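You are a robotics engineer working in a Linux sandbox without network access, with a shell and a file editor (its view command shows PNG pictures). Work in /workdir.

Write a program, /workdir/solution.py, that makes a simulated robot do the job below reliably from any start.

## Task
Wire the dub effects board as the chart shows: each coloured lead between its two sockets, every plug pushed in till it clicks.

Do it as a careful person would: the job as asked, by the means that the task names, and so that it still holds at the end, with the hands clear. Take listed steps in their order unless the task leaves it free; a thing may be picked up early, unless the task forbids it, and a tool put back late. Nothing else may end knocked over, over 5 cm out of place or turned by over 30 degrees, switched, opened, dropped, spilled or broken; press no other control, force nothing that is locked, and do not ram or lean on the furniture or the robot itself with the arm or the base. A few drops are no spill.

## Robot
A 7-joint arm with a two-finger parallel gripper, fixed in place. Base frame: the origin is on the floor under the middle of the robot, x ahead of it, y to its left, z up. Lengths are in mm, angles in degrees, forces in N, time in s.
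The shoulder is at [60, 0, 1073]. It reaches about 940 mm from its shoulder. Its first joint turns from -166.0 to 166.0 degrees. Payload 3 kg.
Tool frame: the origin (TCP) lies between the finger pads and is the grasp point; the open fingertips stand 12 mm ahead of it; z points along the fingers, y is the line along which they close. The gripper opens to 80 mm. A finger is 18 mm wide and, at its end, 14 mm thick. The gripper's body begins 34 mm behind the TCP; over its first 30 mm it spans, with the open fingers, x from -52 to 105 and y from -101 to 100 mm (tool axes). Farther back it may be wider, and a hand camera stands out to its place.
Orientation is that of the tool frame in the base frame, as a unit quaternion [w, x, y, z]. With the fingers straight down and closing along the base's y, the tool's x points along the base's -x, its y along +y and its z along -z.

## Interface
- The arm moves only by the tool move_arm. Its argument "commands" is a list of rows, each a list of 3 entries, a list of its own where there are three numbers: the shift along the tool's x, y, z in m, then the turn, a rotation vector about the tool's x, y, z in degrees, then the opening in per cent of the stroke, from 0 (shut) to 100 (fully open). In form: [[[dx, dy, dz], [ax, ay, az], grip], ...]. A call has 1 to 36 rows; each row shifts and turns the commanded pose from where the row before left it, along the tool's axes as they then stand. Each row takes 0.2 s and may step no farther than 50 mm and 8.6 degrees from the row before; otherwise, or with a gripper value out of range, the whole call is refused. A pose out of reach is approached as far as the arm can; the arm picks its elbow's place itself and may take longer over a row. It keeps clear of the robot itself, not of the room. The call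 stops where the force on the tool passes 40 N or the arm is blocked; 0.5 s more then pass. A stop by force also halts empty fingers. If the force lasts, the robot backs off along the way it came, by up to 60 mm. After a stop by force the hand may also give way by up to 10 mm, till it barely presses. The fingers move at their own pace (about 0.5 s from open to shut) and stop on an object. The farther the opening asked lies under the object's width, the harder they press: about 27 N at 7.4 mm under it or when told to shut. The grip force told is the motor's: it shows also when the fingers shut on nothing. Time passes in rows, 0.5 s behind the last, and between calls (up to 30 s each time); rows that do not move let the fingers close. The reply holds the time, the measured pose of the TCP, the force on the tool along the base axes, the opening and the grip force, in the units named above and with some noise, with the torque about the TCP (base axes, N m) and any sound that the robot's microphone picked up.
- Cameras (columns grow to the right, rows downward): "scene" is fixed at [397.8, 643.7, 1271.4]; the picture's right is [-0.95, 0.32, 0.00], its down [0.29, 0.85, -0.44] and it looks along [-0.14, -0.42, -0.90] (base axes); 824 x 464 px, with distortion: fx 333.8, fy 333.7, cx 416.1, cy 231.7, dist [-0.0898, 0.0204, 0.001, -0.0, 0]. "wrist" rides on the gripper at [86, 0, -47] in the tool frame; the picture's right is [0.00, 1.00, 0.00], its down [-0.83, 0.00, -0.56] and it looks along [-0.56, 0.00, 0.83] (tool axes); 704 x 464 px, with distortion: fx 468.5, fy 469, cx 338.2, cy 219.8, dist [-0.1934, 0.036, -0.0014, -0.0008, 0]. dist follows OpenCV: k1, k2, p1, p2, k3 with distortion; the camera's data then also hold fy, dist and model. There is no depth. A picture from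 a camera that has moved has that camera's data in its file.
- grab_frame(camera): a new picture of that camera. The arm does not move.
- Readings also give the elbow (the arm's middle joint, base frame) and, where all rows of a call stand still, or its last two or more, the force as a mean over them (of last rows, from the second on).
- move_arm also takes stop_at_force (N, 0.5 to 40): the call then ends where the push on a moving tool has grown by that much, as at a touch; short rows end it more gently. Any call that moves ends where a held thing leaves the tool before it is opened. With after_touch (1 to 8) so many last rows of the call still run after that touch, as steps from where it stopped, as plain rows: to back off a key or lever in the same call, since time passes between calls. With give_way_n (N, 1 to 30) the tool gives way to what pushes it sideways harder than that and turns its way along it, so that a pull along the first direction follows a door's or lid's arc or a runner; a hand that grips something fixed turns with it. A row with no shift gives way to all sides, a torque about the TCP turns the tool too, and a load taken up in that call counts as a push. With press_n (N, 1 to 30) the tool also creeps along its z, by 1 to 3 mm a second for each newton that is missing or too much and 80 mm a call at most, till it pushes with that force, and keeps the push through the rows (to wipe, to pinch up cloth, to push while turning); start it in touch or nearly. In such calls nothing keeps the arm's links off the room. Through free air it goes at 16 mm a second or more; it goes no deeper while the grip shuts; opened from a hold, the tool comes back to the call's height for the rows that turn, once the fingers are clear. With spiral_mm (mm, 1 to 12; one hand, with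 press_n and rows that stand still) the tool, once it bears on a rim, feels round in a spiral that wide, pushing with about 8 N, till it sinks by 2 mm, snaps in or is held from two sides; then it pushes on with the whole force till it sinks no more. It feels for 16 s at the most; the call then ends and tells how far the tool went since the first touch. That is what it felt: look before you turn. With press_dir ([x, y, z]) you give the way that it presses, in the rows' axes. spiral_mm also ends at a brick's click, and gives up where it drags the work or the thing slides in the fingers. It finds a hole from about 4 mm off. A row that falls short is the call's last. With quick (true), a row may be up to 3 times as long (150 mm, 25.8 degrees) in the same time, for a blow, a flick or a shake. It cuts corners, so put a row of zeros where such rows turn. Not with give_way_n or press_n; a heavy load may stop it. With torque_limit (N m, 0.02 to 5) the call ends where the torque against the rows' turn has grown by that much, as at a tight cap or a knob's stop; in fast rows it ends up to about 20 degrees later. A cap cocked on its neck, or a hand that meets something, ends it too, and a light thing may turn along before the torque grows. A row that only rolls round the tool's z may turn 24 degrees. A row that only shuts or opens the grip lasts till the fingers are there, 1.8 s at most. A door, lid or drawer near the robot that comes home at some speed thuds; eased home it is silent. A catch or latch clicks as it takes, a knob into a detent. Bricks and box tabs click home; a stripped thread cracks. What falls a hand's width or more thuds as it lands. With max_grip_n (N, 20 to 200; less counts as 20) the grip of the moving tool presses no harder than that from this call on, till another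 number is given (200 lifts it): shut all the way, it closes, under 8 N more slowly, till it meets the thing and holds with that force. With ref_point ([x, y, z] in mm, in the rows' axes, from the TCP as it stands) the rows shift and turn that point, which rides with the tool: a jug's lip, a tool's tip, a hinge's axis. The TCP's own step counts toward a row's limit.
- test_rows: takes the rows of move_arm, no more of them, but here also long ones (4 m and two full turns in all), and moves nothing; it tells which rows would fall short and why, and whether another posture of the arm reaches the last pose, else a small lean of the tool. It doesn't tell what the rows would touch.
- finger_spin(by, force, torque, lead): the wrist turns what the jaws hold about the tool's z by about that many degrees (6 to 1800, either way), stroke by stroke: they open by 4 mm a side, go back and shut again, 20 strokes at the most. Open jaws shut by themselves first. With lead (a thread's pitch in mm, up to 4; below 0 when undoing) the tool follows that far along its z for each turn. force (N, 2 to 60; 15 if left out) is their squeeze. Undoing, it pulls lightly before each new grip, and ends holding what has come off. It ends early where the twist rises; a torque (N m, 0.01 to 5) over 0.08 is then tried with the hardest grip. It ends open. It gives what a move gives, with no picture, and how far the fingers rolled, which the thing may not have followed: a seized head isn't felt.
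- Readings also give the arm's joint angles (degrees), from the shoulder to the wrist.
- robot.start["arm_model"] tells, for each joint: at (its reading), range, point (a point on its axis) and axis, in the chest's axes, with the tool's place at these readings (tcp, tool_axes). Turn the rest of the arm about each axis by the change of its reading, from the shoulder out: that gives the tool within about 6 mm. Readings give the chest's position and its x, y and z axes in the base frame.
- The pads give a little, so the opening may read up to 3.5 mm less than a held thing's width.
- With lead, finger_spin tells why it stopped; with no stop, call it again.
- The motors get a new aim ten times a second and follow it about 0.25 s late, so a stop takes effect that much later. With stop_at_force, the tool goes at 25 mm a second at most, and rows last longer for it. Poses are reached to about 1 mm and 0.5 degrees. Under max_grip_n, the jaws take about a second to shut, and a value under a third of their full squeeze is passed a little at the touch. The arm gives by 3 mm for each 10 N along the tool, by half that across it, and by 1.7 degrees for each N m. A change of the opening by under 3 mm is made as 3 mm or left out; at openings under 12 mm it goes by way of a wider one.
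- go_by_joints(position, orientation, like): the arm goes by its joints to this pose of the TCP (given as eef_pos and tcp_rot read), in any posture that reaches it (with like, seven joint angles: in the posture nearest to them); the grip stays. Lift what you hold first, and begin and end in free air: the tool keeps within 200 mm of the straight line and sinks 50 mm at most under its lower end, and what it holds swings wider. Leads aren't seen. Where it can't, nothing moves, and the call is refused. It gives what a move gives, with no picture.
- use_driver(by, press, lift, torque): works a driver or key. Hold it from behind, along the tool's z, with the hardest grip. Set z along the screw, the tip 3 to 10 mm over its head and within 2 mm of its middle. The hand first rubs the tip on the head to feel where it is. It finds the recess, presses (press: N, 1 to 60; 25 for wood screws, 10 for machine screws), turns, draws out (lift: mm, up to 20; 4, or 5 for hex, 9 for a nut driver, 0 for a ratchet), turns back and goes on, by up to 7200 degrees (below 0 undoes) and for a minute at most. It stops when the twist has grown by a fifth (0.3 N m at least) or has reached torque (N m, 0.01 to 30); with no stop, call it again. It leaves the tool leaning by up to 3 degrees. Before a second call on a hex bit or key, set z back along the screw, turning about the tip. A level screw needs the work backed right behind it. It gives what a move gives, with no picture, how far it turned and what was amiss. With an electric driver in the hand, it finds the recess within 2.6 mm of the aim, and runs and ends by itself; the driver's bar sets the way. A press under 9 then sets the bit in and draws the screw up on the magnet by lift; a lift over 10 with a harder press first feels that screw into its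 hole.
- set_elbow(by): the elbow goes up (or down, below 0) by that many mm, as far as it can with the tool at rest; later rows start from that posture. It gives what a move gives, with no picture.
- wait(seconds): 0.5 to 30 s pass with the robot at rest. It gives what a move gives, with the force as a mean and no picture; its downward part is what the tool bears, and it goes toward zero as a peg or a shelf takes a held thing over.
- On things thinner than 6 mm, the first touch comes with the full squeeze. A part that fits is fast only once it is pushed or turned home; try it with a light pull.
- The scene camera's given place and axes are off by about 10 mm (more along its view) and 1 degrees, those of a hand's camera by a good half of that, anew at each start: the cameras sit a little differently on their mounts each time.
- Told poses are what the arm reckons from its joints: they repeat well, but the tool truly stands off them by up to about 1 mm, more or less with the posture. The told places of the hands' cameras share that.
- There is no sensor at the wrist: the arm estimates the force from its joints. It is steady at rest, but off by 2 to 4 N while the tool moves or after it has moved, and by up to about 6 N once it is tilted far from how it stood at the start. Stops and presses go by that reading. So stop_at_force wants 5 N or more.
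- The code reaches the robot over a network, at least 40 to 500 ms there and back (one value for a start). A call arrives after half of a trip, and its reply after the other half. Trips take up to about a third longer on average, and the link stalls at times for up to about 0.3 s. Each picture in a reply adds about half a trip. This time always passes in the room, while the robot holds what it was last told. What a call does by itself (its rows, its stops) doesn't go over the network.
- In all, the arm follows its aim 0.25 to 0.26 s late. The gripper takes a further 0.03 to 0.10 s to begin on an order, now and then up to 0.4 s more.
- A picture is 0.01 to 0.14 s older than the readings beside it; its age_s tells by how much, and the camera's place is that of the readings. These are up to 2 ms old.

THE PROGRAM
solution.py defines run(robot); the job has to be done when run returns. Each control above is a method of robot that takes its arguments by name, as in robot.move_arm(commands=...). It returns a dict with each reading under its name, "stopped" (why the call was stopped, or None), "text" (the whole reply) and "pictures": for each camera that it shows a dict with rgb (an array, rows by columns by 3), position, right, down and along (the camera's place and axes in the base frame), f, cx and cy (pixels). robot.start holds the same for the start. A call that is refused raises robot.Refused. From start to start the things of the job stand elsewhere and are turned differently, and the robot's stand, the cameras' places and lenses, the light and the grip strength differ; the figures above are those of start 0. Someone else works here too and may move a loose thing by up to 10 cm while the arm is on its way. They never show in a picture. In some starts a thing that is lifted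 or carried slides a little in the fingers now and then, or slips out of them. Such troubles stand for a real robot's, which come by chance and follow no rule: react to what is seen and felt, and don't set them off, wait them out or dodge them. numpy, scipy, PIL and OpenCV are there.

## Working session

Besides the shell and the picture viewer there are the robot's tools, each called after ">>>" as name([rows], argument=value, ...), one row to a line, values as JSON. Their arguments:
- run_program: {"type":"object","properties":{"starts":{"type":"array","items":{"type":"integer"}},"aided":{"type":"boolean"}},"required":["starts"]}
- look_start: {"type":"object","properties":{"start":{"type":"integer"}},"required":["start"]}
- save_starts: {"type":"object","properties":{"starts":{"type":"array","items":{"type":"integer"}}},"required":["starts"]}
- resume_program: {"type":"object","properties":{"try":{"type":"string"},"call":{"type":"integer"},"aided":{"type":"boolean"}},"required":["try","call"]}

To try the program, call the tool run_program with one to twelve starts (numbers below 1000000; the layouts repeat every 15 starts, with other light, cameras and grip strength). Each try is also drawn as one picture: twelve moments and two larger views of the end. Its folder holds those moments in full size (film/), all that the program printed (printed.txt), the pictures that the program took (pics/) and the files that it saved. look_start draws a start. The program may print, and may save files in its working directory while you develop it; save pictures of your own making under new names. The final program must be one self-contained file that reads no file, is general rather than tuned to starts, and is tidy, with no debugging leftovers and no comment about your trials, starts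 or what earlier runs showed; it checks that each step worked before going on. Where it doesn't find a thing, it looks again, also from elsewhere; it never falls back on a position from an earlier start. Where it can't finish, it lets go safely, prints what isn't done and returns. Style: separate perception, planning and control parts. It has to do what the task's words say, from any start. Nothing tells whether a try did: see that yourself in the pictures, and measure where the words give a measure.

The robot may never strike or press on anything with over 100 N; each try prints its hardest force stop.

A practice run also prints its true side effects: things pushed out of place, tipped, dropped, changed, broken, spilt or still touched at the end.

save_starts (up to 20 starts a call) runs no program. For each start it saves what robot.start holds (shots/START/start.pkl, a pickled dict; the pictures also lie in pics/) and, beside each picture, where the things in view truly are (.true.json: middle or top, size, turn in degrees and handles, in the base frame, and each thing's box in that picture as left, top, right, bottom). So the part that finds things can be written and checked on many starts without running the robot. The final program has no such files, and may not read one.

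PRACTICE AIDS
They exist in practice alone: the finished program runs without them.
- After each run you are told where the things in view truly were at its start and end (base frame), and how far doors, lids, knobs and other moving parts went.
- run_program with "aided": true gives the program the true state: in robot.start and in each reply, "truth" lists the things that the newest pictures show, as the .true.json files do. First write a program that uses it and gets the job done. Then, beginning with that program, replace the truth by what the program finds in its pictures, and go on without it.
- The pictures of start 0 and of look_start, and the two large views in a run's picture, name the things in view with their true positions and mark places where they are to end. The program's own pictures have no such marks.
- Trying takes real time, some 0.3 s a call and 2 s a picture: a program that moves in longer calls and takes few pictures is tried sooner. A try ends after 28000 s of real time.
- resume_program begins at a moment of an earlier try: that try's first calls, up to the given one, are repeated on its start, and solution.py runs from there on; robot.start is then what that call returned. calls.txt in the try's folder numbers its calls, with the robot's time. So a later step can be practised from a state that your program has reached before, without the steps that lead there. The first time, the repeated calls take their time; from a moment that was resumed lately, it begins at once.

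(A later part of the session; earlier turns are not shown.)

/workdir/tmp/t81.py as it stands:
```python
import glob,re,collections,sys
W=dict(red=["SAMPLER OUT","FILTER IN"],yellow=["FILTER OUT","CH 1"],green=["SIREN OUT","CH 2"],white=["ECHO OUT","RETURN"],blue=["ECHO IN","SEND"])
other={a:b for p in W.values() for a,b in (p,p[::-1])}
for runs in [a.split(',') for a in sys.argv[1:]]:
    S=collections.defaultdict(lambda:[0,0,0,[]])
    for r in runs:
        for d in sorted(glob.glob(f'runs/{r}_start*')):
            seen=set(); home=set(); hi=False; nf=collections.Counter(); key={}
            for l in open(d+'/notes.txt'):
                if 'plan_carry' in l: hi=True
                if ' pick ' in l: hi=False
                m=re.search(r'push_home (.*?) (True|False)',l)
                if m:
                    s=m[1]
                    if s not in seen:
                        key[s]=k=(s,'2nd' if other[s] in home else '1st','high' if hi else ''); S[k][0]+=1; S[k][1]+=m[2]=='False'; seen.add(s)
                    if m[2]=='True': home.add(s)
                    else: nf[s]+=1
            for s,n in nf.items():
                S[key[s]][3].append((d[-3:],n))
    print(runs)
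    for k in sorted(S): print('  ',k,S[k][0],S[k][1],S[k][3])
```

>>> run_program(starts=[424,425,426,427,428,429,430,431,432,433,434,445])

```text
start 424: the program ran to its end; ended at 1159 s after 643 calls; force stops 0; side effects: none; picture: runs/036_start424/film.png
truly, at the start (base frame, mm): green patch lead middle [231.0, 803.0, 733.0]; green plug middle [116.0, 781.0, 737.0], turned -69.0 degrees; green plug middle [130.0, 744.0, 737.0], turned -69.0 degrees; white patch lead middle [202.0, 690.0, 733.0]; white plug middle [94.0, 646.0, 737.0], turned -58.0 degrees; white plug middle [115.0, 612.0, 737.0], turned -58.0 degrees; red patch lead middle [310.0, 653.0, 733.0]; red plug middle [208.0, 595.0, 737.0], turned -51.0 degrees; red plug middle [233.0, 564.0, 737.0], turned -52.0 degrees; blue patch lead middle [656.0, 334.0, 733.0]; blue plug middle [566.0, 258.0, 737.0], turned -40.0 degrees; blue plug middle [596.0, 232.0, 737.0], turned -40.0 degrees; yellow patch lead middle [733.0, 254.0, 733.0]; yellow plug middle [642.0, 180.0, 737.0], turned -41.0 degrees; yellow plug middle [672.0, 154.0, 737.0], turned -41.0 degrees
truly, at the end (base frame, mm): green patch lead middle [387.0, 470.0, 835.0]; green plug middle [451.0, 386.0, 779.0], turned 1.0 degrees; green plug middle [421.0, 529.0, 779.0], turned 59.0 degrees; white patch lead middle [580.0, 358.0, 830.0]; white plug middle [516.0, 321.0, 779.0], turned -31.0 degrees; white plug middle [540.0, 410.0, 779.0], turned -91.0 degrees; red patch lead middle [289.0, 478.0, 819.0]; red plug middle [321.0, 516.0, 779.0], turned 61.0 degrees; red plug middle [357.0, 480.0, 779.0], turned 88.0 degrees; blue patch lead middle [542.0, 394.0, 809.0]; blue plug middle [488.0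, 349.0, 779.0], turned -148.0 degrees; blue plug middle [500.0, 450.0, 779.0], turned -92.0 degrees; yellow patch lead middle [403.0, 514.0, 872.0]; yellow plug middle [382.0, 568.0, 779.0], turned 58.0 degrees; yellow plug middle [386.0, 451.0, 779.0], turned 150.0 degrees
red lead: the plug sits badly in the fingers; going on from there
white lead: the plug's way was blocked; going on from there
yellow lead: the fingers don't hold just a plug's barrel; going on from there
All five leads are wired.

start 425: the program ran to its end; ended at 1173 s after 562 calls; force stops 0; side effects: none; picture: runs/036_start425/film.png
truly, at the start (base frame, mm): green patch lead middle [250.0, 745.0, 733.0]; green plug middle [134.0, 725.0, 737.0], turned -70.0 degrees; green plug middle [148.0, 688.0, 737.0], turned -70.0 degrees; white patch lead middle [191.0, 599.0, 733.0]; white plug middle [94.0, 533.0, 737.0], turned -46.0 degrees; white plug middle [121.0, 504.0, 737.0], turned -46.0 degrees; red patch lead middle [306.0, 509.0, 733.0]; red plug middle [202.0, 457.0, 737.0], turned -56.0 degrees; red plug middle [225.0, 424.0, 737.0], turned -56.0 degrees; blue patch lead middle [637.0, 169.0, 733.0]; blue plug middle [530.0, 121.0, 737.0], turned -56.0 degrees; blue plug middle [553.0, 88.0, 737.0], turned -56.0 degrees; yellow patch lead middle [717.0, 137.0, 733.0]; yellow plug middle [661.0, 34.0, 737.0], turned -18.0 degrees; yellow plug middle [699.0, 21.0, 737.0], turned -18.0 degrees
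truly, at the end (base frame, mm): green patch lead middle [431.0, 361.0, 821.0]; green plug middle [457.0, 423.0, 779.0], turned 31.0 degrees; green plug middle [486.0, 280.0, 779.0], turned 122.0 degrees; white patch lead middle [611.0, 248.0, 822.0]; white plug middle [551.0, 215.0, 779.0], turned -147.0 degrees; white plug middle [576.0, 304.0, 779.0], turned -91.0 degrees; red patch lead middle [338.0, 359.0, 857.0]; red plug middle [356.0, 410.0, 779.0], turned 62.0 degrees; red plug middle [393.0, 374.0, 779.0], turned 90.0 degrees; blue patch lead middle [574.0, 289.0, 803.0]; blue plug middle [536.0, 344.0, 779.0], turned -180.0 degrees; blue plug middle [523.0, 243.0, 779.0], turned -119.0 degrees; yellow patch lead middle [398.0, 408.0, 877.0]; yellow plug middle [417.0, 462.0, 779.0], turned 60.0 degrees; yellow plug middle [421.0, 345.0, 779.0], turned 180.0 degrees
white lead: the fingers don't hold just a plug's barrel; going on from there
All five leads are wired.

start 426: the program ran to its end; ended at 1176 s after 626 calls; force stops 1, the hardest at 40 N; side effects: none; picture: runs/036_start426/film.png
truly, at the start (base frame, mm): green patch lead middle [178.0, 743.0, 733.0]; green plug middle [84.0, 674.0, 737.0], turned -44.0 degrees; green plug middle [113.0, 646.0, 737.0], turned -44.0 degrees; white patch lead middle [226.0, 537.0, 733.0]; white plug middle [113.0, 515.0, 737.0], turned -65.0 degrees; white plug middle [126.0, 473.0, 737.0], turned -70.0 degrees; red patch lead middle [289.0, 533.0, 736.0]; red plug middle [206.0, 451.0, 737.0], turned -39.0 degrees; red plug middle [231.0, 432.0, 737.0], turned -39.0 degrees; blue patch lead middle [666.0, 252.0, 733.0]; blue plug middle [594.0, 158.0, 737.0], turned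 -15.0 degrees; blue plug middle [632.0, 148.0, 737.0], turned -15.0 degrees; yellow patch lead middle [641.0, 78.0, 733.0]; yellow plug middle [597.0, -32.0, 737.0], turned -9.0 degrees; yellow plug middle [636.0, -38.0, 737.0], turned -9.0 degrees; patch chart middle [630.0, 587.0, 863.0], turned -30.0 degrees
truly, at the end (base frame, mm): green patch lead middle [393.0, 314.0, 819.0]; green plug middle [451.0, 245.0, 779.0], turned 2.0 degrees; green plug middle [422.0, 387.0, 779.0], turned 61.0 degrees; white patch lead middle [580.0, 205.0, 835.0]; white plug middle [516.0, 180.0, 779.0], turned -148.0 degrees; white plug middle [540.0, 269.0, 779.0], turned -61.0 degrees; red patch lead middle [291.0, 389.0, 814.0]; red plug middle [358.0, 338.0, 779.0], turned 2.0 degrees; red plug middle [321.0, 375.0, 779.0], turned 59.0 degrees; blue patch lead middle [546.0, 255.0, 810.0]; blue plug middle [488.0, 208.0, 779.0], turned -119.0 degrees; blue plug middle [500.0, 308.0, 779.0], turned 29.0 degrees; yellow patch lead middle [391.0, 374.0, 870.0]; yellow plug middle [382.0, 427.0, 779.0], turned 60.0 degrees; yellow plug middle [386.0, 310.0, 779.0], turned 149.0 degrees
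white lead: the fingers don't hold just a plug's barrel; going on from there
All five leads are wired.

start 427: the program ran to its end; ended at 999 s after 572 calls; force stops 0; side effects: none; picture: runs/036_start427/film.png
truly, at the start (base frame, mm): green patch lead middle [208.0, 739.0, 735.0]; green plug middle [100.0, 694.0, 737.0], turned -57.0 degrees; green plug middle [121.0, 659.0, 738.0], turned -55.0 degrees; white patch lead middle [194.0, 692.0, 733.0]; white plug middle [126.0, 595.0, 737.0], turned -26.0 degrees; white plug middle [163.0, 580.0, 737.0], turned -24.0 degrees; red patch lead middle [315.0, 620.0, 733.0]; red plug middle [233.0, 537.0, 737.0], turned -34.0 degrees; red plug middle [266.0, 514.0, 737.0], turned -34.0 degrees; blue patch lead middle [654.0, 246.0, 733.0]; blue plug middle [546.0, 200.0, 737.0], turned -57.0 degrees; blue plug middle [568.0, 167.0, 737.0], turned -57.0 degrees; yellow patch lead middle [830.0, 191.0, 733.0]; yellow plug middle [720.0, 150.0, 737.0], turned -60.0 degrees; yellow plug middle [740.0, 115.0, 737.0], turned -60.0 degrees
truly, at the end (base frame, mm): green patch lead middle [420.0, 433.0, 829.0]; green plug middle [486.0, 351.0, 779.0], turned 2.0 degrees; green plug middle [457.0, 494.0, 779.0], turned 31.0 degrees; white patch lead middle [611.0, 321.0, 824.0]; white plug middle [576.0, 375.0, 779.0], turned 119.0 degrees; white plug middle [552.0, 286.0, 779.0], turned -149.0 degrees; red patch lead middle [413.0, 493.0, 827.0]; red plug middle [356.0, 481.0, 779.0], turned 29.0 degrees; red plug middle [393.0, 444.0, 779.0], turned 151.0 degrees; blue patch lead middle [575.0, 358.0, 802.0]; blue plug middle [536.0, 415.0, 779.0], turned 119.0 degrees; blue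 plug middle [523.0, 314.0, 779.0], turned -119.0 degrees; yellow patch lead middle [425.0, 478.0, 878.0]; yellow plug middle [417.0, 533.0, 779.0], turned 59.0 degrees; yellow plug middle [421.0, 416.0, 779.0], turned 151.0 degrees
blue lead: the fingers don't hold just a plug's barrel; going on from there
All five leads are wired.

start 428: the program ran to its end; ended at 1304 s after 680 calls; force stops 0; side effects: none; picture: runs/036_start428/film.png
truly, at the start (base frame, mm): green patch lead middle [304.0, 772.0, 733.0]; green plug middle [202.0, 714.0, 737.0], turned -50.0 degrees; green plug middle [228.0, 683.0, 737.0], turned -50.0 degrees; white patch lead middle [354.0, 668.0, 734.0]; white plug middle [253.0, 610.0, 737.0], turned -49.0 degrees; white plug middle [278.0, 576.0, 738.0], turned -50.0 degrees; red patch lead middle [344.0, 618.0, 735.0]; red plug middle [297.0, 510.0, 737.0], turned -14.0 degrees; red plug middle [338.0, 502.0, 737.0], turned -12.0 degrees; blue patch lead middle [739.0, 279.0, 738.0]; blue plug middle [679.0, 180.0, 737.0], turned -21.0 degrees; blue plug middle [716.0, 165.0, 737.0], turned -22.0 degrees; yellow patch lead middle [761.0, 138.0, 733.0]; yellow plug middle [711.0, 32.0, 737.0], turned -15.0 degrees; yellow plug middle [750.0, 21.0, 737.0], turned -15.0 degrees
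truly, at the end (base frame, mm): green patch lead middle [501.0, 351.0, 817.0]; green plug middle [557.0, 280.0, 779.0], turned 1.0 degrees; green plug middle [528.0, 423.0, 779.0], turned 61.0 degrees; white patch lead middle [674.0, 235.0, 807.0]; white plug middle [646.0, 304.0, 779.0], turned 179.0 degrees; white plug middle [622.0, 215.0, 779.0], turned -150.0 degrees; red patch lead middle [416.0, 440.0, 827.0]; red plug middle [464.0, 374.0, 779.0], turned 2.0 degrees; red plug middle [427.0, 410.0, 779.0], turned -2.0 degrees; blue patch lead middle [641.0, 283.0, 806.0]; blue plug middle [594.0, 243.0, 779.0], turned -148.0 degrees; blue plug middle [606.0, 344.0, 779.0], turned -92.0 degrees; yellow patch lead middle [435.0, 427.0, 835.0]; yellow plug middle [492.0, 345.0, 779.0], turned -30.0 degrees; yellow plug middle [488.0, 462.0, 779.0], turned 30.0 degrees
All five leads are wired.

start 429: the program ran to its end; ended at 1027 s after 608 calls; force stops 0; side effects: none; picture: runs/036_start429/film.png
truly, at the start (base frame, mm): green patch lead middle [115.0, 764.0, 733.0]; green plug middle [18.0, 698.0, 737.0], turned -46.0 degrees; green plug middle [46.0, 670.0, 737.0], turned -46.0 degrees; white patch lead middle [120.0, 682.0, 733.0]; white plug middle [44.0, 593.0, 737.0], turned -31.0 degrees; white plug middle [78.0, 572.0, 737.0], turned -31.0 degrees; red patch lead middle [201.0, 540.0, 733.0]; red plug middle [101.0, 479.0, 737.0], turned -51.0 degrees; red plug middle [127.0, 448.0, 737.0], turned -51.0 degrees; blue patch lead middle [517.0, 234.0, 733.0]; blue plug middle [423.0, 164.0, 737.0], turned -44.0 degrees; blue plug middle [452.0, 136.0, 737.0], turned -44.0 degrees; yellow patch lead middle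 [662.0, 215.0, 733.0]; yellow plug middle [588.0, 125.0, 737.0], turned -30.0 degrees; yellow plug middle [623.0, 105.0, 737.0], turned -30.0 degrees; patch chart middle [620.0, 648.0, 863.0], turned -40.0 degrees
truly, at the end (base frame, mm): green patch lead middle [401.0, 396.0, 838.0]; green plug middle [350.0, 458.0, 779.0], turned 62.0 degrees; green plug middle [380.0, 316.0, 779.0], turned -179.0 degrees; white patch lead middle [506.0, 282.0, 821.0]; white plug middle [470.0, 339.0, 779.0], turned 121.0 degrees; white plug middle [446.0, 251.0, 779.0], turned -119.0 degrees; red patch lead middle [278.0, 395.0, 812.0]; red plug middle [250.0, 446.0, 779.0], turned 28.0 degrees; red plug middle [287.0, 409.0, 779.0], turned 88.0 degrees; blue patch lead middle [470.0, 321.0, 799.0]; blue plug middle [430.0, 379.0, 779.0], turned 90.0 degrees; blue plug middle [417.0, 279.0, 779.0], turned -121.0 degrees; yellow patch lead middle [259.0, 460.0, 839.0]; yellow plug middle [315.0, 381.0, 779.0], turned -30.0 degrees; yellow plug middle [311.0, 498.0, 779.0], turned 59.0 degrees
All five leads are wired.

start 430: the program ran to its end; ended at 1141 s after 645 calls; force stops 0; side effects: none; picture: runs/036_start430/film.png
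truly, at the start (base frame, mm): green patch lead middle [172.0, 778.0, 733.0]; green plug middle [62.0, 737.0, 737.0], turned -60.0 degrees; green plug middle [82.0, 703.0, 737.0], turned -59.0 degrees; white patch lead middle [310.0, 739.0, 736.0]; white plug middle [192.0, 744.0, 737.0], turned -83.0 degrees; white plug middle [199.0, 702.0, 737.0], turned -82.0 degrees; red patch lead middle [313.0, 767.0, 739.0]; red plug middle [246.0, 678.0, 737.0], turned 139.0 degrees; red plug middle [276.0, 657.0, 737.0], turned 164.0 degrees; blue patch lead middle [748.0, 383.0, 733.0]; blue plug middle [643.0, 331.0, 737.0], turned -54.0 degrees; blue plug middle [666.0, 299.0, 737.0], turned -54.0 degrees; yellow patch lead middle [707.0, 251.0, 733.0]; yellow plug middle [618.0, 175.0, 737.0], turned -40.0 degrees; yellow plug middle [649.0, 149.0, 737.0], turned -40.0 degrees
truly, at the end (base frame, mm): green patch lead middle [421.0, 503.0, 831.0]; green plug middle [486.0, 422.0, 779.0], turned 1.0 degrees; green plug middle [457.0, 564.0, 779.0], turned 60.0 degrees; white patch lead middle [582.0, 411.0, 811.0]; white plug middle [576.0, 445.0, 779.0], turned 91.0 degrees; white plug middle [552.0, 357.0, 779.0], turned 30.0 degrees; red patch lead middle [414.0, 566.0, 826.0]; red plug middle [393.0, 515.0, 779.0], turned -29.0 degrees; red plug middle [356.0, 552.0, 779.0], turned -120.0 degrees; blue patch lead middle [570.0, 427.0, 801.0]; blue plug middle [536.0, 485.0, 779.0], turned 178.0 degrees; blue plug middle [523.0, 385.0, 779.0], turned -149.0 degrees; yellow patch lead middle [432.0, 552.0, 873.0]; yellow plug middle [417.0, 604.0, 779.0], turned 30.0 degrees; yellow plug middle [421.0, 487.0, 779.0], turned 150.0 degrees
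white lead: the fingers don't hold just a plug's barrel; going on from there
white lead: the plug isn't where it was seen; going on from there
white lead: the plug sits badly in the fingers; going on from there
All five leads are wired.

start 431: the program ran to its end; ended at 1106 s after 551 calls; force stops 0; side effects: none; picture: runs/036_start431/film.png
truly, at the start (base frame, mm): green patch lead middle [78.0, 729.0, 733.0]; green plug middle [31.0, 622.0, 737.0], turned -14.0 degrees; green plug middle [70.0, 612.0, 737.0], turned -14.0 degrees; white patch lead middle [200.0, 641.0, 733.0]; white plug middle [103.0, 574.0, 737.0], turned -46.0 degrees; white plug middle [131.0, 546.0, 737.0], turned -46.0 degrees; red patch lead middle [337.0, 616.0, 733.0]; red plug middle [259.0, 577.0, 737.0], turned -80.0 degrees; red plug middle [263.0, 537.0, 737.0], turned -79.0 degrees; blue patch lead middle [624.0, 253.0, 733.0]; blue plug middle [533.0, 178.0, 737.0], turned -40.0 degrees; blue plug middle [564.0, 152.0, 737.0], turned -40.0 degrees; yellow patch lead middle [652.0, 149.0, 733.0]; yellow plug middle [597.0, 45.0, 737.0], turned -18.0 degrees; yellow plug middle [635.0, 33.0, 737.0], turned -18.0 degrees; patch chart middle [578.0, 662.0, 863.0], turned -26.0 degrees
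truly, at the end (base frame, mm): green patch lead middle [470.0, 394.0, 848.0]; green plug middle [421.0, 458.0, 779.0], turned 61.0 degrees; green plug middle [451.0, 316.0, 779.0], turned 179.0 degrees; white patch lead middle [574.0, 288.0, 821.0]; white plug middle [540.0, 339.0, 779.0], turned 119.0 degrees; white plug middle [516.0, 251.0, 779.0], turned -119.0 degrees; red patch lead middle [310.0, 385.0, 822.0]; red plug middle [321.0, 446.0, 779.0], turned 60.0 degrees; red plug middle [358.0, 409.0, 779.0], turned 88.0 degrees; blue patch lead middle [540.0, 321.0, 806.0]; blue plug middle [500.0, 379.0, 779.0], turned 179.0 degrees; blue plug middle [488.0, 279.0, 779.0], turned -121.0 degrees; yellow patch lead middle [335.0, 452.0, 855.0]; yellow plug middle [386.0, 381.0, 779.0], turned 1.0 degrees; yellow plug middle [382.0, 498.0, 779.0], turned 60.0 degrees; patch chart middle [578.0, 662.0, 863.0], turned -26.0 degrees
All five leads are wired.

start 432: the program ran to its end; ended at 1005 s after 542 calls; force stops 0; side effects: none; picture: runs/036_start432/film.png
truly, at the start (base frame, mm): green patch lead middle [214.0, 741.0, 733.0]; green plug middle [111.0, 684.0, 737.0], turned -51.0 degrees; green plug middle [136.0, 653.0, 737.0], turned -51.0 degrees; white patch lead middle [299.0, 740.0, 733.0]; white plug middle [207.0, 667.0, 737.0], turned -42.0 degrees; white plug middle [237.0, 640.0, 737.0], turned -42.0 degrees; red patch lead middle [327.0, 606.0, 733.0]; red plug middle [222.0, 555.0, 737.0], turned -54.0 degrees; red plug middle [245.0, 523.0, 737.0], turned -54.0 degrees; blue patch lead middle [750.0, 291.0, 733.0]; blue plug middle [636.0, 265.0, 737.0], turned -67.0 degrees; blue plug middle [651.0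, 228.0, 737.0], turned -67.0 degrees; yellow patch lead middle [840.0, 214.0, 733.0]; yellow plug middle [724.0, 194.0, 737.0], turned -71.0 degrees; yellow plug middle [737.0, 157.0, 737.0], turned -71.0 degrees
truly, at the end (base frame, mm): green patch lead middle [495.0, 432.0, 812.0]; green plug middle [492.0, 529.0, 779.0], turned 32.0 degrees; green plug middle [522.0, 386.0, 779.0], turned 90.0 degrees; white patch lead middle [647.0, 355.0, 823.0]; white plug middle [611.0, 410.0, 779.0], turned 89.0 degrees; white plug middle [587.0, 321.0, 779.0], turned -149.0 degrees; red patch lead middle [445.0, 529.0, 817.0]; red plug middle [392.0, 516.0, 779.0], turned 30.0 degrees; red plug middle [429.0, 479.0, 779.0], turned 180.0 degrees; blue patch lead middle [604.0, 390.0, 800.0]; blue plug middle [571.0, 450.0, 779.0], turned 179.0 degrees; blue plug middle [559.0, 349.0, 779.0], turned -151.0 degrees; yellow patch lead middle [406.0, 525.0, 858.0]; yellow plug middle [457.0, 451.0, 779.0], turned 0.0 degrees; yellow plug middle [453.0, 569.0, 779.0], turned 59.0 degrees; patch chart middle [749.0, 620.0, 863.0], turned -55.0 degrees
All five leads are wired.

start 433: the program ran to its end; ended at 993 s after 568 calls; force stops 0; side effects: none; picture: runs/036_start433/film.png
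truly, at the start (base frame, mm): green patch lead middle [89.0, 712.0, 733.0]; green plug middle [17.0, 620.0, 737.0], turned -28.0 degrees; green plug middle [52.0, 601.0, 737.0], turned -28.0 degrees; white patch lead middle [200.0, 636.0, 733.0]; white plug middle [108.0, 562.0, 737.0], turned -41.0 degrees; white plug middle [138.0, 536.0, 737.0], turned -41.0 degrees; red patch lead middle [256.0, 550.0, 733.0]; red plug middle [167.0, 474.0, 737.0], turned -40.0 degrees; red plug middle [198.0, 448.0, 737.0], turned -40.0 degrees; blue patch lead middle [610.0, 255.0, 733.0]; blue plug middle [528.0, 169.0, 737.0], turned -27.0 degrees; blue plug middle [564.0, 151.0, 737.0], turned -27.0 degrees; yellow patch lead middle [743.0, 177.0, 733.0]; yellow plug middle [631.0, 141.0, 737.0], turned -62.0 degrees; yellow plug middle [650.0, 106.0, 737.0], turned -62.0 degrees; patch chart middle [588.0, 619.0, 863.0], turned -43.0 degrees
truly, at the end (base frame, mm): green patch lead middle [467.0, 395.0, 843.0]; green plug middle [421.0, 458.0, 779.0], turned 62.0 degrees; green plug middle [451.0, 316.0, 779.0], turned 180.0 degrees; white patch lead middle [577.0, 285.0, 819.0]; white plug middle [540.0, 339.0, 779.0], turned 119.0 degrees; white plug middle [516.0, 251.0, 779.0], turned -119.0 degrees; red patch lead middle [368.0, 459.0, 812.0]; red plug middle [321.0, 446.0, 779.0], turned 30.0 degrees; red plug middle [358.0, 409.0, 779.0], turned -150.0 degrees; blue patch lead middle [536.0, 321.0, 805.0]; blue plug middle [500.0, 379.0, 779.0], turned -179.0 degrees; blue plug middle [488.0, 279.0, 779.0], turned -119.0 degrees; yellow patch lead middle [339.0, 450.0, 858.0]; yellow plug middle [382.0, 498.0, 779.0], turned 29.0 degrees; yellow plug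 middle [386.0, 381.0, 779.0], turned 1.0 degrees; patch chart middle [588.0, 619.0, 863.0], turned -43.0 degrees
blue lead: the fingers don't hold just a plug's barrel; going on from there
All five leads are wired.

start 434: the program ran to its end; ended at 1311 s after 651 calls; force stops 0; side effects: none; picture: runs/036_start434/film.png
truly, at the start (base frame, mm): green patch lead middle [245.0, 705.0, 733.0]; green plug middle [173.0, 613.0, 737.0], turned -28.0 degrees; green plug middle [208.0, 594.0, 737.0], turned -28.0 degrees; white patch lead middle [331.0, 604.0, 733.0]; white plug middle [232.0, 541.0, 737.0], turned -47.0 degrees; white plug middle [259.0, 511.0, 737.0], turned -47.0 degrees; red patch lead middle [421.0, 598.0, 733.0]; red plug middle [328.0, 526.0, 737.0], turned -42.0 degrees; red plug middle [358.0, 499.0, 737.0], turned -42.0 degrees; blue patch lead middle [696.0, 204.0, 733.0]; blue plug middle [604.0, 128.0, 737.0], turned -35.0 degrees; blue plug middle [636.0, 106.0, 737.0], turned -35.0 degrees; yellow patch lead middle [766.0, 111.0, 733.0]; yellow plug middle [700.0, 14.0, 737.0], turned -24.0 degrees; yellow plug middle [737.0, -3.0, 737.0], turned -24.0 degrees
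truly, at the end (base frame, mm): green patch lead middle [577.0, 356.0, 841.0]; green plug middle [527.0, 423.0, 779.0], turned 16.0 degrees; green plug middle [557.0, 280.0, 779.0], turned 151.0 degrees; white patch lead middle [634.0, 264.0, 812.0]; white plug middle [622.0, 215.0, 779.0], turned 177.0 degrees; white plug middle [646.0, 304.0, 779.0], turned -30.0 degrees; red patch lead middle [446.0, 438.0, 807.0]; red plug middle [427.0, 410.0, 779.0], turned 31.0 degrees; red plug middle [464.0, 373.0, 779.0], turned 91.0 degrees; blue patch lead middle [640.0, 281.0, 802.0]; blue plug middle [606.0, 344.0, 779.0], turned 180.0 degrees; blue plug middle [594.0, 243.0, 779.0], turned -151.0 degrees; yellow patch lead middle [443.0, 420.0, 859.0]; yellow plug middle [492.0, 345.0, 779.0], turned 1.0 degrees; yellow plug middle [488.0, 463.0, 779.0], turned 29.0 degrees; patch chart middle [762.0, 549.0, 863.0], turned -54.0 degrees
white lead: the fingers don't hold just a plug's barrel; going on from there
All five leads are wired.

start 445: the program ran to its end; ended at 1091 s after 618 calls; force stops 0; side effects: none; picture: runs/036_start445/film.png
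truly, at the start (base frame, mm): green patch lead middle [172.0, 778.0, 733.0]; green plug middle [62.0, 737.0, 737.0], turned -60.0 degrees; green plug middle [82.0, 703.0, 737.0], turned -59.0 degrees; white patch lead middle [310.0, 739.0, 736.0]; white plug middle [192.0, 744.0, 737.0], turned -83.0 degrees; white plug middle [199.0, 702.0, 737.0], turned -82.0 degrees; red patch lead middle [313.0, 767.0, 739.0]; red plug middle [246.0, 678.0, 737.0], turned 139.0 degrees; red plug middle [276.0, 657.0, 737.0], turned 164.0 degrees; blue patch lead middle [748.0, 383.0, 733.0]; blue plug middle [643.0, 331.0, 737.0], turned -54.0 degrees; blue plug middle [666.0, 299.0, 737.0], turned -54.0 degrees; yellow patch lead middle [707.0, 251.0, 733.0]; yellow plug middle [618.0, 175.0, 737.0], turned -40.0 degrees; yellow plug middle [649.0, 149.0, 737.0], turned -40.0 degrees
truly, at the end (base frame, mm): green patch lead middle [429.0, 511.0, 837.0]; green plug middle [486.0, 422.0, 779.0], turned 2.0 degrees; green plug middle [457.0, 564.0, 779.0], turned 43.0 degrees; white patch lead middle [596.0, 422.0, 836.0]; white plug middle [576.0, 445.0, 779.0], turned 30.0 degrees; white plug middle [551.0, 357.0, 779.0], turned 32.0 degrees; red patch lead middle [416.0, 553.0, 807.0]; red plug middle [393.0, 515.0, 779.0], turned -29.0 degrees; red plug middle [356.0, 552.0, 779.0], turned -120.0 degrees; blue patch lead middle [579.0, 430.0, 811.0]; blue plug middle [523.0, 385.0, 779.0], turned -119.0 degrees; blue plug middle [536.0, 485.0, 779.0], turned -63.0 degrees; yellow patch lead middle [376.0, 559.0, 865.0]; yellow plug middle [421.0, 487.0, 779.0], turned 1.0 degrees; yellow plug middle [417.0, 604.0, 779.0], turned 58.0 degrees
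red lead: the plug doesn't stay upright; going on from there
blue lead: the fingers don't hold just a plug's barrel; going on from there
All five leads are wired.
```

```bash
cd /workdir; python3 tmp/t81.py 036; grep -h -B3 -A3 -E "passed 40|40 N|blocked" runs/036_start426/notes.txt runs/033_start418/notes.txt runs/036_start424/notes.txt | cut -c1-190; echo; grep -n -E "stopped in row" runs/036_start426/moves.txt | cut -c1-200; echo; grep -B7 -A2 "doesn't stay" runs/036_start445/notes.txt | cut -c1-150; grep -H SETBACK runs/036_start*/notes.txt | cut -c6-190; grep -h END runs/036_start*/notes.txt
```

```text
['036']
   ('CH 1', '1st', '') 12 0 []
   ('CH 2', '1st', '') 12 0 []
   ('ECHO IN', '1st', '') 12 0 []
   ('ECHO OUT', '1st', '') 12 0 []
   ('FILTER IN', '2nd', '') 12 0 []
   ('FILTER OUT', '2nd', 'high') 12 3 [('426', 2), ('428', 2), ('429', 2)]
   ('RETURN', '2nd', '') 12 0 []
   ('SAMPLER OUT', '1st', '') 12 0 []
   ('SEND', '2nd', '') 12 0 []
   ('SIREN OUT', '2nd', 'high') 12 0 []
[23] look_round blue (224,46,-32) ['(228,39,-32)h-60d-1s1.00', '(262,60,-31)h-59d1s0.98'] T:
[25] plug_again (228,39,-32)h-60d-2s1.00 T:
[27] plug_again (228,40,-33)h-59d-2s0.99 T:
[32]    ! move_arm stopped in row 1: the force on the tool passed its limit at 40 N (the   t52 at(231,58,-27) F(0,-1,2) gap13.8 q(23,38,-5,119,8,23,-64)
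[35] pick open28 slide-0 shove12 cost3.0 yaw-59 dz1.6 t55 at(231,58,13) F(1,-1,0) gap13.8 q(23,33,-6,121,7,27,-63)
[38] held_plug sw94 reach52.6 grip(0.1,7.2) tip[52.5 -0.8  3.2] sc1.26 n2 
[43] swing_upright t77 at(205,-35,62) F(1,-2,0) gap14.1 q(44,23,-33,131,40,49,25)
--
[201] look_round blue (290,110,-28) ['(282,121,-33)h69d-2s1.00'] T:
[203] plug_again (282,121,-33)h70d-3s1.00 T:
[205] plug_again (282,121,-32)h69d-2s1.00 T:
[211]    ! move_arm stopped in row 1: the force on the tool passed its limit at 40 N (the   t430 at(279,112,-28) F(1,1,0) gap13.6 q(11,50,11,96,-15,36,-158)
[214] pick open28 slide12 shove0 cost4.0 yaw53 dz0.9 t434 at(280,112,12) F(1,1,-1) gap13.6 q(10,45,13,98,-14,39,-158)
[217] held_plug sw89 reach47.4 grip(0.0,4.2) tip[47.4 -0.7  4.7] sc1.36 n2 
[222] swing_upright t458 at(203,-34,55) F(2,1,0) gap14.0 q(58,28,-40,127,48,52,28)
--
[280] swing_upright t493 at(-203,-35,58) F(3,1,1) gap14.2 q(60,32,17,111,-34,53,-36)
[282]    ! move_arm stopped in row 1: the force on the tool changed by as much as was aske  t495 at(-202,-34,73) F(5,0,-2) gap14.2 q(59,30,18,112,-32,54,-37)
[286] held_plug sw6 reach51.4 grip(-6.3,6.4) tip[-0.7  0.4 57.4] sc1.32 n2 
[288] SETBACK lay_out the plug's way was blocked t518 at(166,-35,438) F(1,3,2) gap14.2 q(16,-7,17,107,1,80,58)
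[291]    ! move_arm stopped in row 11: the force on the tool changed by as much as was ask  t529 at(240,-31,16) F(0,2,3) gap14.2 q(19,30,6,126,-7,24,-14)
[293] put_down t532 at(240,-31,76) F(1,4,0) gap45.2 q(17,21,8,128,-5,31,-15)
[301] inspect 4 {} [] 

18:[32] pick_up/pick move_arm 1 t52 aim[231.5  56.9 -27.1] at[231.4  57.7 -27.1] F[ 1.  -0.3  1.6] gap13.8 q(23,38,-5,119,8,23,-64)  stopped in row 1: the force on the tool 
160:[213] insert/feed_pin move_arm 8 t398 aim[-62.9   0.   64.2] at[-63.    0.8  53.6] F[ 0.5 -1.6  3.9] gap14.1 q(17,15,28,146,-20,22,-72)  stopped in row 7: the force on the tool 
165:[218] insert/feed_pin move_arm 8 t405 aim[-63.1   0.1  61.8] at[-65.2   1.6  52.2] F[ 1.5  0.8 -1. ] gap14.1 q(17,16,28,146,-20,22,-72)  stopped in row 8: the force on the tool 
237:[306] recover/put_down move_arm 7 t576 aim[340. 110.   0.] at[341.6 110.7 -20.9] F[ 0.5 -0.2  0.6] gap16.3 q(4,50,7,94,-9,37,-81)  stopped in row 7: the force on the tool 
390:[502] insert/feed_pin move_arm 8 t961 aim[-104.    81.4   63.6] at[-104.    80.9   52.8] F[1.6 0.1 0.3] gap14.1 q(81,26,-29,128,40,34,-114)  stopped in row 7: the force on the tool 

[90] held_plug sw36 reach50.7 grip(5.1,2.0) tip[34.8 -0.6 43.1] sc1.09 n2 
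[95] swing_upright t164 at(-207,-34,54) F(-1,0,1) gap13.2 q(68,38,7,100,-26,55,-43)
[98] held_plug sw40 reach51.7 grip(4.0,2.3) tip[37.5  0.2 41.7] sc1.12 n2 
[102] swing_upright t177 at(-206,-34,55) F(-2,1,2) gap13.2 q(71,38,4,100,-25,54,-44)
[105] held_plug sw39 reach51.8 grip(4.3,2.2) tip[37.1 -0.1 42.2] sc1.16 n2 
[109] swing_upright t189 at(-206,-34,54) F(-1,1,1) gap13.2 q(73,38,2,100,-23,54,-45)
[112] held_plug sw39 reach51.9 grip(4.1,2.4) tip[36.9 -0.2 42.6] sc1.17 n2 
[112] SETBACK stand_upright the plug doesn't stay upright t190 at(-206,-34,79) F(-1,1,2) gap13.2 q(72,35,2,101,-23,56,-46)
[115]    ! move_arm stopped in row 20: the force on the tool changed by as much as was ask  t204 at(-314,70,-17) F(0,0,1) gap13.2 q(83,68,-14,60,16,54
[117] put_down t206 at(-314,70,43) F(-1,0,0) gap45.1 q(83,61,-14,64,15,58,82)
036_start424/notes.txt:[201] SETBACK stand_upright the plug sits badly in the fingers t336 at(-300,29,48) F(1,1,1) gap13.5 q(56,46,24,95,-25,45,-181)
036_start424/notes.txt:[288] SETBACK lay_out the plug's way was blocked t518 at(166,-35,438) F(1,3,2) gap14.2 q(16,-7,17,107,1,80,58)
036_start424/notes.txt:[528] SETBACK pick_up/measure_grip/withdraw the fingers don't hold just a plug's barrel t944 at(384,3,38) F(1,1,1) gap0.0 q(31,39,-17,106,17,37,-45)
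036_start425/notes.txt:[238] SETBACK pick_up/pick the fingers don't hold just a plug's barrel t491 at(-350,-87,13) F(-1,0,0) gap0.0 q(66,28,14,132,-17,22,50)
036_start426/notes.txt:[303] SETBACK pick_up/pick the fingers don't hold just a plug's barrel t568 at(339,-45,-21) F(1,-1,0) gap16.6 q(-5,36,6,124,-9,21,-89)
036_start427/notes.txt:[203] SETBACK pick_up/pick the fingers don't hold just a plug's barrel t340 at(266,45,14) F(1,1,-2) gap0.0 q(15,42,7,103,-8,36,-98)
036_start428/notes.txt:[207] SETBACK insert/feed_pin the pin didn't find the socket t372 at(-107,0,63) F(0,1,1) gap14.0 q(52,23,-5,127,15,31,-100)
036_start430/notes.txt:[309] SETBACK stand_upright/swing_upright the fingers don't hold just a plug's barrel t553 at(204,-36,55) F(0,0,0) gap0.0 q(34,31,-8,113,32,47,47)
036_start430/notes.txt:[319] SETBACK pick_up the plug isn't where it was seen t575 at(248,-26,7) F(0,0,0) gap33.8 q(32,37,-4,113,5,30,-35)
036_start430/notes.txt:[342] SETBACK stand_upright the plug sits badly in the fingers t616 at(270,47,42) F(1,0,-1) gap13.5 q(29,43,-2,95,1,42,-87)
036_start433/notes.txt:[86] SETBACK pick_up/pick the fingers don't hold just a plug's barrel t149 at(336,6,-27) F(-1,0,1) gap23.6 q(8,41,4,113,-6,26,-166)
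036_start434/notes.txt:[303] SETBACK stand_upright/swing_upright the fingers don't hold just a plug's barrel t618 at(258,-40,80) F(1,0,1) gap0.0 q(25,27,-13,122,26,20,-36)
036_start445/notes.txt:[112] SETBACK stand_upright the plug doesn't stay upright t190 at(-206,-34,79) F(-1,1,2) gap13.2 q(72,35,2,101,-23,56,-46)
036_start445/notes.txt:[240] SETBACK stand_upright/swing_upright the fingers don't hold just a plug's barrel t425 at(196,-35,48) F(1,-1,-2) gap0.0 q(55,35,-28,113,47,52,40)
[110] feed_pin SEND yaw-180 t182 at(49,81,52) F(0,0,2) gap13.9 q(74,39,-28,108,18,38,82)
[122] push_home SEND True t194 at(48,81,29) F(4,3,7) gap13.9 q(72,41,-26,108,18,36,82)
[126] height_in_socket SEND -1.0
[643] END t1159 at(-56,-57,255) F(1,3,1) gap79.9 q(45,-6,15,134,-10,48,72) cpu110
[211] feed_pin SEND yaw-180 t441 at(49,80,51) F(-2,-1,4) gap14.1 q(77,37,-39,118,32,36,62)
[220] push_home SEND True t451 at(49,80,31) F(4,3,5) gap14.1 q(75,39,-36,118,34,33,61)
[224] height_in_socket SEND 0.0
[562] END t1173 at(-56,-57,255) F(-1,0,-1) gap80.2 q(0,-26,50,146,17,47,41) cpu94
[110] feed_pin SEND yaw-180 t204 at(53,80,42) F(2,-1,1) gap14.1 q(74,30,-35,129,26,28,64)
[120] push_home SEND True t213 at(54,80,22) F(4,3,4) gap14.1 q(73,33,-33,128,30,25,62)
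[124] height_in_socket SEND 0.5
[626] END t1176 at(-56,-57,256) F(1,1,-2) gap80.0 q(9,-35,42,154,20,49,38) cpu89
[241] feed_pin SEND yaw-180 t416 at(51,80,44) F(-1,0,3) gap13.9 q(69,39,-27,108,14,37,81)
[250] push_home SEND True t423 at(51,79,25) F(4,4,6) gap13.9 q(68,41,-26,108,15,34,80)
[254] height_in_socket SEND 0.5
[572] END t999 at(-56,-57,255) F(2,1,-2) gap79.9 q(-11,-18,64,136,10,47,52) cpu88
[110] feed_pin SEND yaw-180 t211 at(52,80,45) F(1,-1,4) gap14.0 q(50,38,-17,106,7,35,76)
[121] push_home SEND True t224 at(52,80,25) F(6,3,8) gap14.0 q(48,40,-16,106,7,33,76)
[125] height_in_socket SEND 0.0
[680] END t1304 at(-56,-58,254) F(-1,1,1) gap79.5 q(32,-9,11,138,-8,44,54) cpu101
[108] feed_pin SEND yaw-180 t180 at(52,81,44) F(0,4,4) gap14.1 q(89,31,-39,130,26,29,76)
[117] push_home SEND True t186 at(52,80,24) F(4,5,2) gap14.1 q(88,34,-37,129,29,27,74)
[121] height_in_socket SEND 1.0
[608] END t1027 at(-55,-58,256) F(2,1,0) gap79.8 q(20,-32,45,150,17,50,55) cpu89
[110] feed_pin SEND yaw-180 t186 at(51,80,49) F(1,0,2) gap14.1 q(72,47,-29,95,23,45,79)
[120] push_home SEND True t194 at(51,79,29) F(2,2,7) gap14.1 q(71,48,-28,95,24,42,78)
[124] height_in_socket SEND 1.0
[645] END t1140 at(-56,-58,256) F(-2,-1,2) gap79.6 q(36,2,23,124,-13,50,72) cpu107
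[213] feed_pin SEND yaw-180 t430 at(49,80,49) F(0,2,2) gap13.9 q(90,41,-47,118,40,39,62)
[224] push_home SEND True t444 at(49,80,28) F(4,4,5) gap13.9 q(88,43,-45,118,42,36,61)
[228] height_in_socket SEND 0.5
[551] END t1106 at(-56,-57,256) F(0,0,-3) gap79.7 q(-3,-30,58,144,22,50,44) cpu95
[209] feed_pin SEND yaw-180 t387 at(52,80,43) F(-1,1,1) gap13.8 q(71,48,-32,95,19,44,79)
[219] push_home SEND True t396 at(52,79,23) F(5,3,6) gap13.8 q(70,50,-30,95,20,41,79)
[223] height_in_socket SEND 0.5
[542] END t1005 at(-55,-57,255) F(-1,2,-1) gap79.8 q(44,0,10,127,-12,48,66) cpu88
[128] feed_pin SEND yaw-180 t234 at(47,79,50) F(-2,1,4) gap13.9 q(86,39,-43,118,36,37,65)
[137] push_home SEND True t240 at(47,79,31) F(2,4,5) gap13.9 q(84,41,-41,118,38,35,64)
[141] height_in_socket SEND 0.5
[568] END t993 at(-56,-57,255) F(0,0,1) gap79.7 q(5,-25,50,145,14,47,49) cpu90
[108] feed_pin SEND yaw-180 t221 at(54,80,42) F(3,-1,2) gap13.9 q(63,43,-31,106,21,37,67)
[118] push_home SEND True t231 at(54,80,21) F(4,3,7) gap13.9 q(63,45,-31,105,24,35,66)
[122] height_in_socket SEND -0.5
[651] END t1311 at(-55,-58,255) F(0,0,0) gap79.9 q(17,-10,26,138,-4,44,51) cpu108
[278] feed_pin SEND yaw-180 t496 at(49,80,48) F(0,0,3) gap13.7 q(49,42,-2,95,-10,44,100)
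[287] push_home SEND True t503 at(49,80,28) F(4,3,6) gap13.7 q(49,44,-2,95,-11,41,100)
[291] height_in_socket SEND -0.5
[618] END t1091 at(-56,-57,255) F(-1,2,-2) gap79.8 q(52,2,8,124,-12,50,72) cpu104
```

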